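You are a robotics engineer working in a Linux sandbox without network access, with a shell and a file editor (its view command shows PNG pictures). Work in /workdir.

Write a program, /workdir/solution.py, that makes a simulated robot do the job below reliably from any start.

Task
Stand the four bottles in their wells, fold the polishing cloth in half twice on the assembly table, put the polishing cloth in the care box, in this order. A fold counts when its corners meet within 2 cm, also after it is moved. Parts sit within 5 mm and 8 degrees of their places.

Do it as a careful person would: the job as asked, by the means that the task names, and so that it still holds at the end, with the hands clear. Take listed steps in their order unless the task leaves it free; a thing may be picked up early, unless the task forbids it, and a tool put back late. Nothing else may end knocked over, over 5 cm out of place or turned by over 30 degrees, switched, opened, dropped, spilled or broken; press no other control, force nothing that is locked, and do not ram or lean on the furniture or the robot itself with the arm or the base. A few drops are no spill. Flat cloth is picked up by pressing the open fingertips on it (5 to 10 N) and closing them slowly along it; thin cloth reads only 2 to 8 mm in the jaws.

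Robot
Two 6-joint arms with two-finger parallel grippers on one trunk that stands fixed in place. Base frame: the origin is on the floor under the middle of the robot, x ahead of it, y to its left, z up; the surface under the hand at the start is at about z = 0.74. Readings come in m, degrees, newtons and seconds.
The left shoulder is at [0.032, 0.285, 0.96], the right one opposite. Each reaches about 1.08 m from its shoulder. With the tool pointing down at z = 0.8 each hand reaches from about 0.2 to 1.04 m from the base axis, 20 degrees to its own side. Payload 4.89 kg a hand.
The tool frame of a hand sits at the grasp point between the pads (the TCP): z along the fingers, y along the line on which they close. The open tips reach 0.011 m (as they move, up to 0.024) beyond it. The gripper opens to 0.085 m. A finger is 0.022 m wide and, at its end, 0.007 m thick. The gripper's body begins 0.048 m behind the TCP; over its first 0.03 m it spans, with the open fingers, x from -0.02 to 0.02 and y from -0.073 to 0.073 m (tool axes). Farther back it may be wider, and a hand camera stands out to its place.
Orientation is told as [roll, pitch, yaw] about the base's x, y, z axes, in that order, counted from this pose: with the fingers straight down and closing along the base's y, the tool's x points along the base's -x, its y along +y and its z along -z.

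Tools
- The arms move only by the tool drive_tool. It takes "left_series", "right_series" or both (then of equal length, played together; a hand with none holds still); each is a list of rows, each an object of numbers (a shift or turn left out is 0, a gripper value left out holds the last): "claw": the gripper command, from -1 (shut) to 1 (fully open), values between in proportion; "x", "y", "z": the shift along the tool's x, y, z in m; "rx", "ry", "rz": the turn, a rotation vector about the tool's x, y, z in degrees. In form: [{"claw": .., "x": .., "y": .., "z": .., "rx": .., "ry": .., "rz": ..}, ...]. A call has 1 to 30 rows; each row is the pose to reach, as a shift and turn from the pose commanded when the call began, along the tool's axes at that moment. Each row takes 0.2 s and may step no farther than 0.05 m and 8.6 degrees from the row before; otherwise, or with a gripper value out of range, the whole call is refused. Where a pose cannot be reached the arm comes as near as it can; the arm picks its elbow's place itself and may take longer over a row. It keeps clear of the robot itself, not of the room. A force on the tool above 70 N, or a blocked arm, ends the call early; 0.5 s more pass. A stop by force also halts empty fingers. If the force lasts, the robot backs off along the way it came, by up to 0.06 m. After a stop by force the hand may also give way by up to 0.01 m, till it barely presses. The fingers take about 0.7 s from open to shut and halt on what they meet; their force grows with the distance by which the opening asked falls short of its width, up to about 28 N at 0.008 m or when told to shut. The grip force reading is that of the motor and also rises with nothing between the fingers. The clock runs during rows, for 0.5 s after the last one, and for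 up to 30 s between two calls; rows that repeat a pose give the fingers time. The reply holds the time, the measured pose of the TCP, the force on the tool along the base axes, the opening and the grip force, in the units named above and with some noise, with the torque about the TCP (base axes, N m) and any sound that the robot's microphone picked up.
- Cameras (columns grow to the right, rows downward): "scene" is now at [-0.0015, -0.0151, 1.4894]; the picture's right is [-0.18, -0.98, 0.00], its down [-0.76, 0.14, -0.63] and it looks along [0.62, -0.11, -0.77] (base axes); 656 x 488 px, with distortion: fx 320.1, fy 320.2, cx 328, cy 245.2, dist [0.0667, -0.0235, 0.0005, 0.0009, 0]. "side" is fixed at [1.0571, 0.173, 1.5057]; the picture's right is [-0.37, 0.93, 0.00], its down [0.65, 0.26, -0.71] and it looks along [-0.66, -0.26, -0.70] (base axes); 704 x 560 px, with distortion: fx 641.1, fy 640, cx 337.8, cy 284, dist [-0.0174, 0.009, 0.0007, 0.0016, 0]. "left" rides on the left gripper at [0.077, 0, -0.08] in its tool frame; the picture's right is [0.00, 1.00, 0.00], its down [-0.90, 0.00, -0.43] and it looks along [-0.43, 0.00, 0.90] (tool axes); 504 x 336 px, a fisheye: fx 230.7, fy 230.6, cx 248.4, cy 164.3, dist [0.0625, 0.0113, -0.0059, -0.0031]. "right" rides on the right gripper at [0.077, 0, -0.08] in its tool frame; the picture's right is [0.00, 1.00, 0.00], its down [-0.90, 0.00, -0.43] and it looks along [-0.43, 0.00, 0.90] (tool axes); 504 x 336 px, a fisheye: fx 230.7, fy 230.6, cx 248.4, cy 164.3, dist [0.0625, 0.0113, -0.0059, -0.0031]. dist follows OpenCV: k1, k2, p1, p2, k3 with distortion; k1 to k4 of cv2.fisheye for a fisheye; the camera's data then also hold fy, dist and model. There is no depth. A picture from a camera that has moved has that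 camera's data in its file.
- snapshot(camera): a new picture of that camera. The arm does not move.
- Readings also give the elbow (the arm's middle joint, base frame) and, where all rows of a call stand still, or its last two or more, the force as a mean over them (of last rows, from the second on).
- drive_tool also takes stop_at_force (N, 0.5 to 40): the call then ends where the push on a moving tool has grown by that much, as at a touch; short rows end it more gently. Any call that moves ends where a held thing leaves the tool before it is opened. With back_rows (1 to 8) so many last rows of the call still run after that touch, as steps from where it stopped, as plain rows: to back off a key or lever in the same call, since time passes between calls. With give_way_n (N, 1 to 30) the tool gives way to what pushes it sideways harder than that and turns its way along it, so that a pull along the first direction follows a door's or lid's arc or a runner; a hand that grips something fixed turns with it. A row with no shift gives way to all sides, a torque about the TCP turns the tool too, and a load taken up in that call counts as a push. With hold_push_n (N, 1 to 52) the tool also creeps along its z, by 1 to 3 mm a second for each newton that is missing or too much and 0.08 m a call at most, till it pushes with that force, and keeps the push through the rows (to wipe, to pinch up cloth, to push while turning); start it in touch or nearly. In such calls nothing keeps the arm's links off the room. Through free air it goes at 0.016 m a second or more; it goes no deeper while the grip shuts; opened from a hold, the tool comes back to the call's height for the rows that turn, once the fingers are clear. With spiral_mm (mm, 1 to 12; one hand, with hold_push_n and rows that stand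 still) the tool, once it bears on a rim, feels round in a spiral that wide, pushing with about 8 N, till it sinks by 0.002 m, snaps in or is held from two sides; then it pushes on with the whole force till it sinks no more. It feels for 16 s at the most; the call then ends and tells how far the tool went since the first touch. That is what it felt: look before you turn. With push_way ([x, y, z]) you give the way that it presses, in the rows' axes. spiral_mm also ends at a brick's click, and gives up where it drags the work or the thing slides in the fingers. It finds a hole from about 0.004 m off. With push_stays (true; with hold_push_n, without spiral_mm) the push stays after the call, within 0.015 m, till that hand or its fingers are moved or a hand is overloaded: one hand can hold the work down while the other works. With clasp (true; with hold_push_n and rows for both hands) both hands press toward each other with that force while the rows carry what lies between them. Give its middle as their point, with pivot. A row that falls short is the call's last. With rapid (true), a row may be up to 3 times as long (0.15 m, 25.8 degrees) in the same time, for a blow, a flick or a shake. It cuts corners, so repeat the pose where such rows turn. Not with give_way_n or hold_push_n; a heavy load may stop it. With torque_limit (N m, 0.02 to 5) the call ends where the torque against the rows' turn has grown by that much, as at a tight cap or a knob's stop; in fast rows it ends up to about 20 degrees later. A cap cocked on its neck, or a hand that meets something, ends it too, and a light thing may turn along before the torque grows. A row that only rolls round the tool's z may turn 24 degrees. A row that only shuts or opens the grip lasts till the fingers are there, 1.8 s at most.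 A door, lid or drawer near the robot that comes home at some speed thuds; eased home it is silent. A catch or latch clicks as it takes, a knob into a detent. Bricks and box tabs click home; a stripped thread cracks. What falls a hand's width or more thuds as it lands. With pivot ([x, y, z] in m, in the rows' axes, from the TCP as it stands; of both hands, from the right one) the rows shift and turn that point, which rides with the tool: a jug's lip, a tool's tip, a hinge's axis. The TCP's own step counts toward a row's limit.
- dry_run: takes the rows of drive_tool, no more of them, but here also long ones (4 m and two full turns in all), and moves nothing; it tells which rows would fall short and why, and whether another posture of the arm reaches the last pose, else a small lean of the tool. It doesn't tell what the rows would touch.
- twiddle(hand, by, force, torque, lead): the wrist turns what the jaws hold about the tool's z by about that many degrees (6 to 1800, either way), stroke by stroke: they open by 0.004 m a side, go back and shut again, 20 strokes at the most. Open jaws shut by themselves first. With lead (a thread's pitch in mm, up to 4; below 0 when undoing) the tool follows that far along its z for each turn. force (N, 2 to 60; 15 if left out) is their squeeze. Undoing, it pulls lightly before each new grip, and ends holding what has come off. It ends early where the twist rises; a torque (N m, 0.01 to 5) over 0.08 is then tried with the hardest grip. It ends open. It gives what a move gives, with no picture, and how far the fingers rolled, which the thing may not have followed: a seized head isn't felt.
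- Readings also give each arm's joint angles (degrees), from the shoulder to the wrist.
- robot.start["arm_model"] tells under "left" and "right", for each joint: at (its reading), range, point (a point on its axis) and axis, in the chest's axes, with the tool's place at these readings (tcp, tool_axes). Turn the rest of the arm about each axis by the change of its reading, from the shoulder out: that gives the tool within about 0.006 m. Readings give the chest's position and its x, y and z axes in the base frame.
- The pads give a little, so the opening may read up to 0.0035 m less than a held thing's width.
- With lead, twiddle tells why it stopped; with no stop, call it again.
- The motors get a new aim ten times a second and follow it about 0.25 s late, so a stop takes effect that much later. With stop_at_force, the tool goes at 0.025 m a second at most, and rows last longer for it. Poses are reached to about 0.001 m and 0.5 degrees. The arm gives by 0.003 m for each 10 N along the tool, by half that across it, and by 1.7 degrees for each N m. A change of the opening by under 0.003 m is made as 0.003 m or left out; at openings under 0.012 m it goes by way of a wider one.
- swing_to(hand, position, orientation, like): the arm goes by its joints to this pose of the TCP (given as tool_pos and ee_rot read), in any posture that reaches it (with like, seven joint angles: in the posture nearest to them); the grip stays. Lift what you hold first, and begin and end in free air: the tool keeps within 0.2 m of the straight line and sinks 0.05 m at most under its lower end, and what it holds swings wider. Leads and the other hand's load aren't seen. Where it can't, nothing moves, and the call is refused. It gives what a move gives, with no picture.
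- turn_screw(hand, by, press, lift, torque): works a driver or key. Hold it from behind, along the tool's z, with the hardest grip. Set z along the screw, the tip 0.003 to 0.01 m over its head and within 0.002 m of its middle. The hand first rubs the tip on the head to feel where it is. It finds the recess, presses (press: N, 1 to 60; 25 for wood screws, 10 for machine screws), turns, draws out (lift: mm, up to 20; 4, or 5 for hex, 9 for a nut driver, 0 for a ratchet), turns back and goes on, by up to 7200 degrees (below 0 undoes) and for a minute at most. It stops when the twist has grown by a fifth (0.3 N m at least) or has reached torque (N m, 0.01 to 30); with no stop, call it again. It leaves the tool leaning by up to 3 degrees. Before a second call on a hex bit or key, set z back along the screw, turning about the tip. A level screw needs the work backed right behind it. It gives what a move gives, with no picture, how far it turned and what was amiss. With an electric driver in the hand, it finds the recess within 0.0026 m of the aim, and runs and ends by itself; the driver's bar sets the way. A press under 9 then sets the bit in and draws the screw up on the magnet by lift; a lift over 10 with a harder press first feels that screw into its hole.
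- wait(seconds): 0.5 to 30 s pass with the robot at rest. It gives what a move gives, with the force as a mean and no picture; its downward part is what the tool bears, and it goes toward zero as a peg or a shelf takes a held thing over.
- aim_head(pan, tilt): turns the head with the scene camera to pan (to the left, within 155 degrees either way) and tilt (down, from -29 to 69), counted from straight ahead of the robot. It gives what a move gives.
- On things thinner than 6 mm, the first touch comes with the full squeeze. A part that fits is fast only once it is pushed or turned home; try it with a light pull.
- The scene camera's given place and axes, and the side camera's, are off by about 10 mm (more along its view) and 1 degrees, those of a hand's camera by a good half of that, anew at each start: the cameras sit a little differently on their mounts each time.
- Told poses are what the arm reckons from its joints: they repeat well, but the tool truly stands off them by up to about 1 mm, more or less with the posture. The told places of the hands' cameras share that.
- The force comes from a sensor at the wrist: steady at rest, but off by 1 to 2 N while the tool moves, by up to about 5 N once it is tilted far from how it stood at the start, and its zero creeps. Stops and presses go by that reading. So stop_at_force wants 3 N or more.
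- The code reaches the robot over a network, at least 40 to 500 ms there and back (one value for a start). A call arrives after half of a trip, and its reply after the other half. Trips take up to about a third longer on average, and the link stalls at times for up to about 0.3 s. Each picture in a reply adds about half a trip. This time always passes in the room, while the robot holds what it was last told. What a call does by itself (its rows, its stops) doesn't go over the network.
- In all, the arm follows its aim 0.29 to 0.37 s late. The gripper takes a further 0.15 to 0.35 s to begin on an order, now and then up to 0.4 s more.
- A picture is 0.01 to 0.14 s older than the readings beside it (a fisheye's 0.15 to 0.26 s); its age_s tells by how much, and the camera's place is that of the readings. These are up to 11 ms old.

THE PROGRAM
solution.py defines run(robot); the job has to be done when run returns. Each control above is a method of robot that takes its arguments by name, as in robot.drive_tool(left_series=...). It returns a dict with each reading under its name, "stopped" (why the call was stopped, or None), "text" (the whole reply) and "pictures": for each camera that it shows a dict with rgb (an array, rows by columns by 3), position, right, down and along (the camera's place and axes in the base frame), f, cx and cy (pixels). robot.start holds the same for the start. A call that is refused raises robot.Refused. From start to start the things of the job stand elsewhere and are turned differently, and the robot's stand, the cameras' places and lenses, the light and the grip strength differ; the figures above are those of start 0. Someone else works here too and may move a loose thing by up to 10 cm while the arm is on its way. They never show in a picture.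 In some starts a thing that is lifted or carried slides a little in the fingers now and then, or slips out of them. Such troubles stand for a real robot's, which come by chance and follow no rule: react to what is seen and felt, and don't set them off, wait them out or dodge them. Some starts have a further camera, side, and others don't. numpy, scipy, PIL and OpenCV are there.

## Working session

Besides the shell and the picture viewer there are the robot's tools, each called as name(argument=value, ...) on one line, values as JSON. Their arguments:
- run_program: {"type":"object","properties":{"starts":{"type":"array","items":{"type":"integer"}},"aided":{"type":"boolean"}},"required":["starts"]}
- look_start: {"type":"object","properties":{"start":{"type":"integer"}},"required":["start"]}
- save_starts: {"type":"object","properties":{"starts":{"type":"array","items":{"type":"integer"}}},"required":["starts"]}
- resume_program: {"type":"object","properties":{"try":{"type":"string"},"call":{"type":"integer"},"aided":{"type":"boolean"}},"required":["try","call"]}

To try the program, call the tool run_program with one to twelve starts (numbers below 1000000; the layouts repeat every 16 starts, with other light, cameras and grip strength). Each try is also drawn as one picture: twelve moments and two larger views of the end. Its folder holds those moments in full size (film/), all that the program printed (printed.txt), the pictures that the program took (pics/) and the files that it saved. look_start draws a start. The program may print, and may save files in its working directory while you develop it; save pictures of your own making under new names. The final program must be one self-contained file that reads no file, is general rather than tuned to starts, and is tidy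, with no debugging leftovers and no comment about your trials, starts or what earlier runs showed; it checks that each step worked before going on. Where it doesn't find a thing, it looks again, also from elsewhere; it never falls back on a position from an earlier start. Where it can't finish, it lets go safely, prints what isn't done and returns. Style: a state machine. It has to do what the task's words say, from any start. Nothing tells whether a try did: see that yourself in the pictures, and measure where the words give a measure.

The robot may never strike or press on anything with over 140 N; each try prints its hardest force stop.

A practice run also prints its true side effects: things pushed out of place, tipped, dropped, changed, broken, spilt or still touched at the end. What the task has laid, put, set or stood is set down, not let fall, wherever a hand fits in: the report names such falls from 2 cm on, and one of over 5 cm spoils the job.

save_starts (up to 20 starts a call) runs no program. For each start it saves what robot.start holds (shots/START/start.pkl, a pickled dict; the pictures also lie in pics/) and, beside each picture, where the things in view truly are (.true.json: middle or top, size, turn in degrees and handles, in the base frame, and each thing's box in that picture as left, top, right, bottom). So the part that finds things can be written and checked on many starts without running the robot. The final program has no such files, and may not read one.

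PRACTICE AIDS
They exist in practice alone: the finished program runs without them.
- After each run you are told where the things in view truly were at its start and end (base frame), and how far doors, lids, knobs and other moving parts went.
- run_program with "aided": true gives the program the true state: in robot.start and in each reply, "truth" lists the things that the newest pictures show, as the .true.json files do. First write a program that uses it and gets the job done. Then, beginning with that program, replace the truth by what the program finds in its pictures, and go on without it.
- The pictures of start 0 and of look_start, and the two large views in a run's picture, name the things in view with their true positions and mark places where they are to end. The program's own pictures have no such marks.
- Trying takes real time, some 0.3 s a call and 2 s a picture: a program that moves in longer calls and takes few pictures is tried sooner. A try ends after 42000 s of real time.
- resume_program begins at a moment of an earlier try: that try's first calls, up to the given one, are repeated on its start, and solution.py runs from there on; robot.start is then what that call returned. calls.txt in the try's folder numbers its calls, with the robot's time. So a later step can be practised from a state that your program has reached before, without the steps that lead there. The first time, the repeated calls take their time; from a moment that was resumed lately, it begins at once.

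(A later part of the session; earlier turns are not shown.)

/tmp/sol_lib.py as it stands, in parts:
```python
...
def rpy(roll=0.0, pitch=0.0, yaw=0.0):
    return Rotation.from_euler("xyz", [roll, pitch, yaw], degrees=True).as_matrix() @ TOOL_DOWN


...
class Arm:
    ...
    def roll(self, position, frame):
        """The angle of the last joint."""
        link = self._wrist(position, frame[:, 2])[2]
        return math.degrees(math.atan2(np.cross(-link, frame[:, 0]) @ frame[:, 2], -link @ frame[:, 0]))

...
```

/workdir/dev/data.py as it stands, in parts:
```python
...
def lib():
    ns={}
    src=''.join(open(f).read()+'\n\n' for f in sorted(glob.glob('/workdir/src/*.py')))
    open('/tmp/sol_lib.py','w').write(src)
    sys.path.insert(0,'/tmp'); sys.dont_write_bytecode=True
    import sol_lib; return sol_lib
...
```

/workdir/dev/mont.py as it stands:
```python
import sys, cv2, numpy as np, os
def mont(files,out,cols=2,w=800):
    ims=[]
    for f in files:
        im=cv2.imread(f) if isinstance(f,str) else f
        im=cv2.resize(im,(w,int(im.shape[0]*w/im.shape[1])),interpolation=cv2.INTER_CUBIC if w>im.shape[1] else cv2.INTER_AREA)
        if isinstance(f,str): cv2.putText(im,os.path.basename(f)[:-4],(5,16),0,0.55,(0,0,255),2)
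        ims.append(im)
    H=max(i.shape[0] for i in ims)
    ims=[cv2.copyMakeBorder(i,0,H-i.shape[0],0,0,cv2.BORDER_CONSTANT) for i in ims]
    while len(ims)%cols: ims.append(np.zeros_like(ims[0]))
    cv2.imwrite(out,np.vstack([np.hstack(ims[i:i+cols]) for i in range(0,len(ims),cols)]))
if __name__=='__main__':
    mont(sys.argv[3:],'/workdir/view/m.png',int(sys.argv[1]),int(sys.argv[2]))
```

View /workdir/view/m.png

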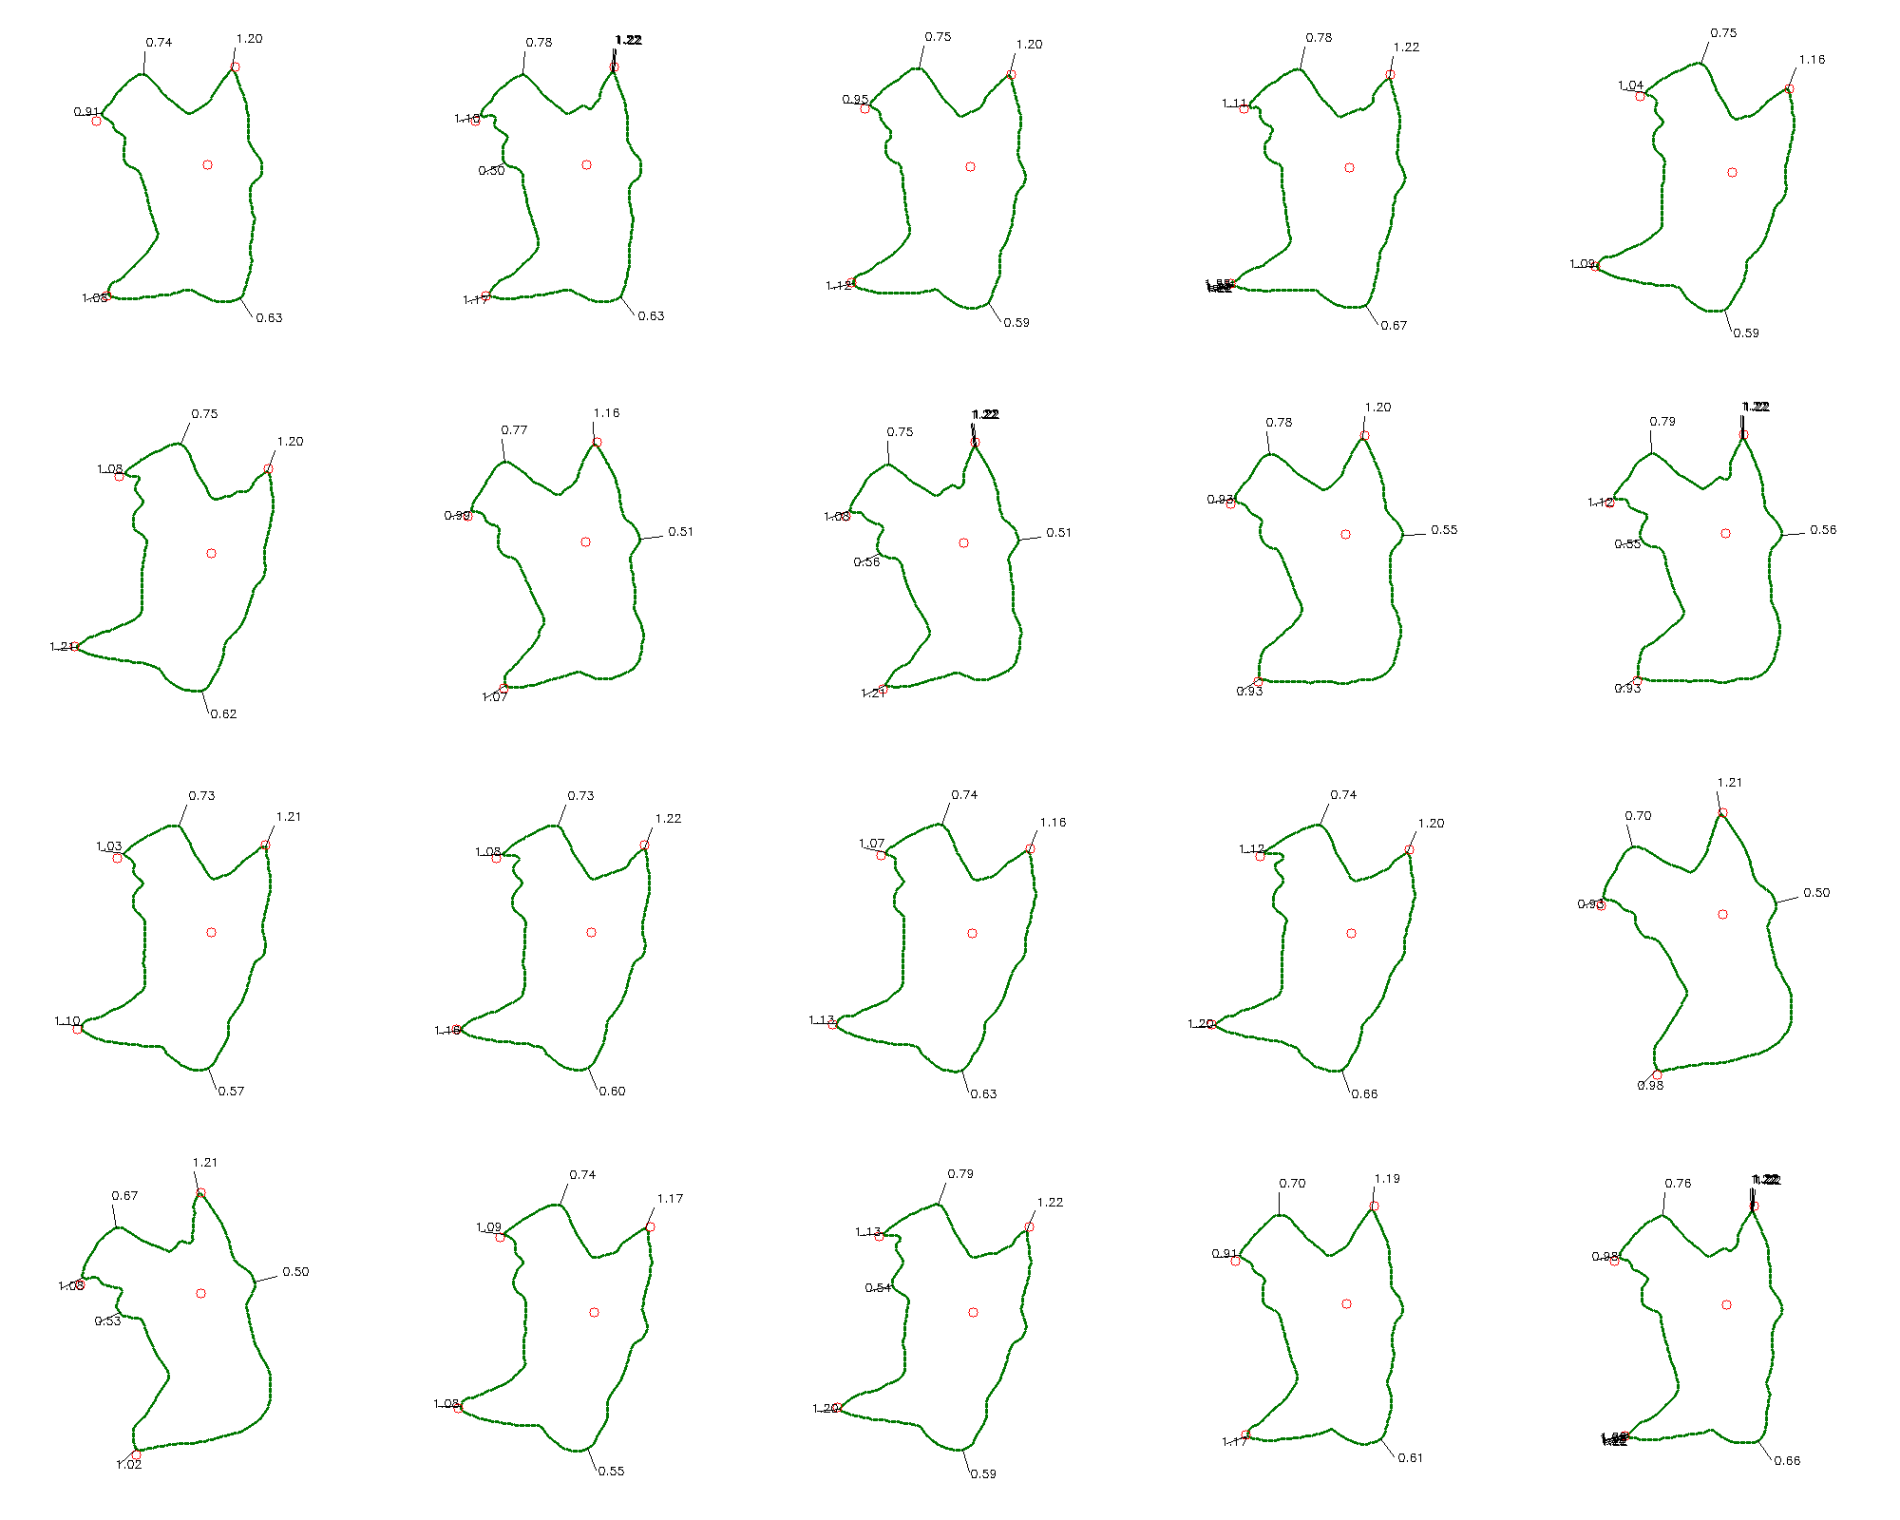

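```bash
cd /workdir; python3 - <<'E'
import sys; sys.path.insert(0,'/workdir/dev')
from data import *
S=lib()
for arm,p in ((S.RIGHT,[0.65,-0.05,0.76]),(S.RIGHT,[0.47,0.0,1.09]),(S.RIGHT,[0.55,-0.1,0.76]),(S.LEFT,[0.46,0.05,0.76]),(S.LEFT,[0.66,0.27,0.76])):
    print(arm.name,p,[(y,round(arm.roll(np.array(p),S.rpy(0,0,y)))) for y in range(-180,180,30)])
E
cat runs/014_start1/printed.txt | cut -c1-220 | head -70; cat runs/014_start0/calls.txt | head -40
```

```text
right [0.65, -0.05, 0.76] [(-180, -158), (-150, 172), (-120, 142), (-90, 112), (-60, 82), (-30, 52), (0, 22), (30, -8), (60, -38), (90, -68), (120, -98), (150, -128)]
right [0.47, 0.0, 1.09] [(-180, -147), (-150, -177), (-120, 153), (-90, 123), (-60, 93), (-30, 63), (0, 33), (30, 3), (60, -27), (90, -57), (120, -87), (150, -117)]
right [0.55, -0.1, 0.76] [(-180, -159), (-150, 171), (-120, 141), (-90, 111), (-60, 81), (-30, 51), (0, 21), (30, -9), (60, -39), (90, -69), (120, -99), (150, -129)]
left [0.46, 0.05, 0.76] [(-180, 151), (-150, 121), (-120, 91), (-90, 61), (-60, 31), (-30, 1), (0, -29), (30, -59), (60, -89), (90, -119), (120, -149), (150, -179)]
left [0.66, 0.27, 0.76] [(-180, 178), (-150, 148), (-120, 118), (-90, 88), (-60, 58), (-30, 28), (0, -2), (30, -32), (60, -62), (90, -92), (120, -122), (150, -152)]
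[    0 real, t   0.0, pic 0] calibrate 
[   25 real, t   6.7, pic 2] survey 
   box [ 0.7377 -0.486   0.    ] 0.02819741365416384 
   cleaner [ 0.7143 -0.3236  0.8143] t0 m0.77 
   sealer [ 0.526  -0.1657  0.7588] t90 m0.84 
   polish [ 0.6186 -0.2581  0.7986] t0 m0.62 
   filler [ 0.7384 -0.2099  0.7557] t90 m0.87
[   54 real, t  13.0, pic 5] choose_bottle 
    cleaner slant 0 merit 0.041 w 0.073 [ 0.7143 -0.3236  0.8383] [ 0.  0. 60.]
[   56 real, t  13.0, pic 5] take_bottle cleaner
     play right {'stop_at_force': 5} [ 0.7138 -0.324   0.8384] F [-0.4  0.3  0.2] w 0.0733  
[  102 real, t  30.4, pic 6] check_hold cleaner
    held [-0.0008  0.      0.0886] [-0.0106  0.     -0.9999] m0.81 planned [0.    0.    0.086] w 0.0479 (array([ 0.7975, -0.0042, -1.6849]), 0, 0.6)
[  104 real, t  30.4, pic 7] insert_bottle cleaner
[  116 real, t  32.9, pic 7] check_hold cleaner
    held [-0.0007  0.      0.0886] [-0.0112  0.     -0.9999] m0.86 planned [0.    0.    0.086] w 0.0479 (array([ 0.2578,  0.4089, -1.9882]), 1, 0.1)
     play right {'stop_at_force': 5} [ 0.7376 -0.4648  0.8433] F [ 0.2  0.2 -1.9] w 0.0479 stopped in row 8 (right hand): the force on the tool changed 
[  158 real, t  41.8, pic 9] check_well cleaner
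     [ 0.7374 -0.4636  0.7558] m0.92
[  162 real, t  42.9, pic 10] choose_bottle cleaner
    polish slant 0 merit 0.041 w 0.057 [ 0.6186 -0.2581  0.8096] [ 0.  0. 60.]
[  164 real, t  42.9, pic 10] take_bottle polish
     play right {'stop_at_force': 5} [ 0.6173 -0.2582  0.8097] F [-0.3  0.3  0.6] w 0.0562  
[  210 real, t  56.4, pic 11] check_hold polish
    held [-0.0018  0.      0.0601] [-0.012   0.     -0.9999] m0.87 planned [0.    0.    0.058] w 0.0331 (array([ 1.4484,  0.8431, -2.0381]), 0, 0.8)
[  212 real, t  56.4, pic 12] insert_bottle polish
[  233 real, t  60.2, pic 12] check_hold polish
    held [-0.0019  0.      0.0604] [-0.0122  0.     -0.9999] m0.86 planned [0.    0.    0.058] w 0.0331 (array([ 1.3368,  0.6538, -2.1018]), 0, 0.4)
     play right {'stop_at_force': 5} [ 0.7361 -0.5242  0.8141] F [-0.4  0.3  0.1] w 0.0331 stopped in row 8 (right hand): the force on the tool changed 
[  275 real, t  69.4, pic 14] check_well polish
     [ 0.7371 -0.5216  0.7682] m0.64
[  279 real, t  70.5, pic 15] survey polish
   box [ 0.738  -0.4862  0.    ] -0.045880070095846895 
   cleaner [ 0.7383 -0.4631  0.8187] t0 m0.85 
   sealer [ 0.5258 -0.1659  0.7586] t90 m0.84 
   polish [ 0.7376 -0.5207  0.8091] t0 m0.64 
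   filler [ 0.7391 -0.2089  0.7543] t90 m0.85
[  313 real, t  78.6, pic 18] choose_bottle polish
    filler slant 50 merit 0.041 w 0.051 [ 0.7396 -0.197   0.7685] [ 0. 40. 88.]
[  315 real, t  78.6, pic 18] take_bottle filler
     play right {'stop_at_force': 5} [ 0.7404 -0.1974  0.7692] F [0.4 2.2 0.4] w 0.0505  
[  359 real, t  95.2, pic 19] check_hold filler
    held [0.0306 0.     0.046 ] [-0.7553  0.     -0.6554] m0.68 planned [0.0314 0.     0.0448] w 0.0289 (array([ 0.7998, -1.3327,  0.3273]), 90, 88.9)
[  361 real, t  95.2, pic 20] set_bottle_down filler
[  383 real, t 100.5, pic 20] check_hold filler
trouble: the filler bottle is not seen in the fingers
[  386 real, t 100.5, pic 21] recover filler
[  391 real, t 101.8, pic 21] set_bottle_down filler
[  396 real, t 103.1, pic 21] check_hold filler
trouble: the filler bottle is not seen in the fingers
[  398 real, t 103.1, pic 22] recover filler
[  404 real, t 104.4, pic 22] set_bottle_down filler
[  411 real, t 105.6, pic 22] check_hold filler
trouble: the filler bottle is not seen in the fingers
[  414 real, t 105.6, pic 23] recover filler
[  419 real, t 106.9, pic 23] set_bottle_down filler
[  425 real, t 108.2, pic 23] check_hold filler
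trouble: the filler bottle is not seen in the fingers
1 2.0 s drive_tool
2 2.3 s snapshot
3 2.5 s snapshot
4 6.8 s drive_tool
5 9.1 s drive_tool
6 9.3 s snapshot
7 11.6 s drive_tool
8 11.9 s snapshot
9 14.1 s drive_tool
10 14.2 s snapshot
11 24.7 s drive_tool
12 24.9 s snapshot
13 26.1 s drive_tool
14 29.9 s drive_tool
15 32.2 s drive_tool
16 33.8 s drive_tool
17 33.9 s snapshot
18 36.4 s drive_tool
19 36.5 s snapshot
20 36.9 s snapshot
21 38.9 s drive_tool
22 40.1 s drive_tool
23 42.9 s drive_tool
24 44.4 s drive_tool
25 45.6 s drive_tool
26 46.8 s wait
27 47.0 s snapshot
28 50.5 s drive_tool
29 50.7 s snapshot
30 51.9 s drive_tool
31 55.6 s drive_tool
32 57.9 s drive_tool
33 59.4 s drive_tool
34 59.7 s snapshot
35 63.1 s drive_tool
36 63.2 s snapshot
37 63.7 s snapshot
38 65.7 s drive_tool
39 66.9 s drive_tool
40 68.7 s drive_tool
```

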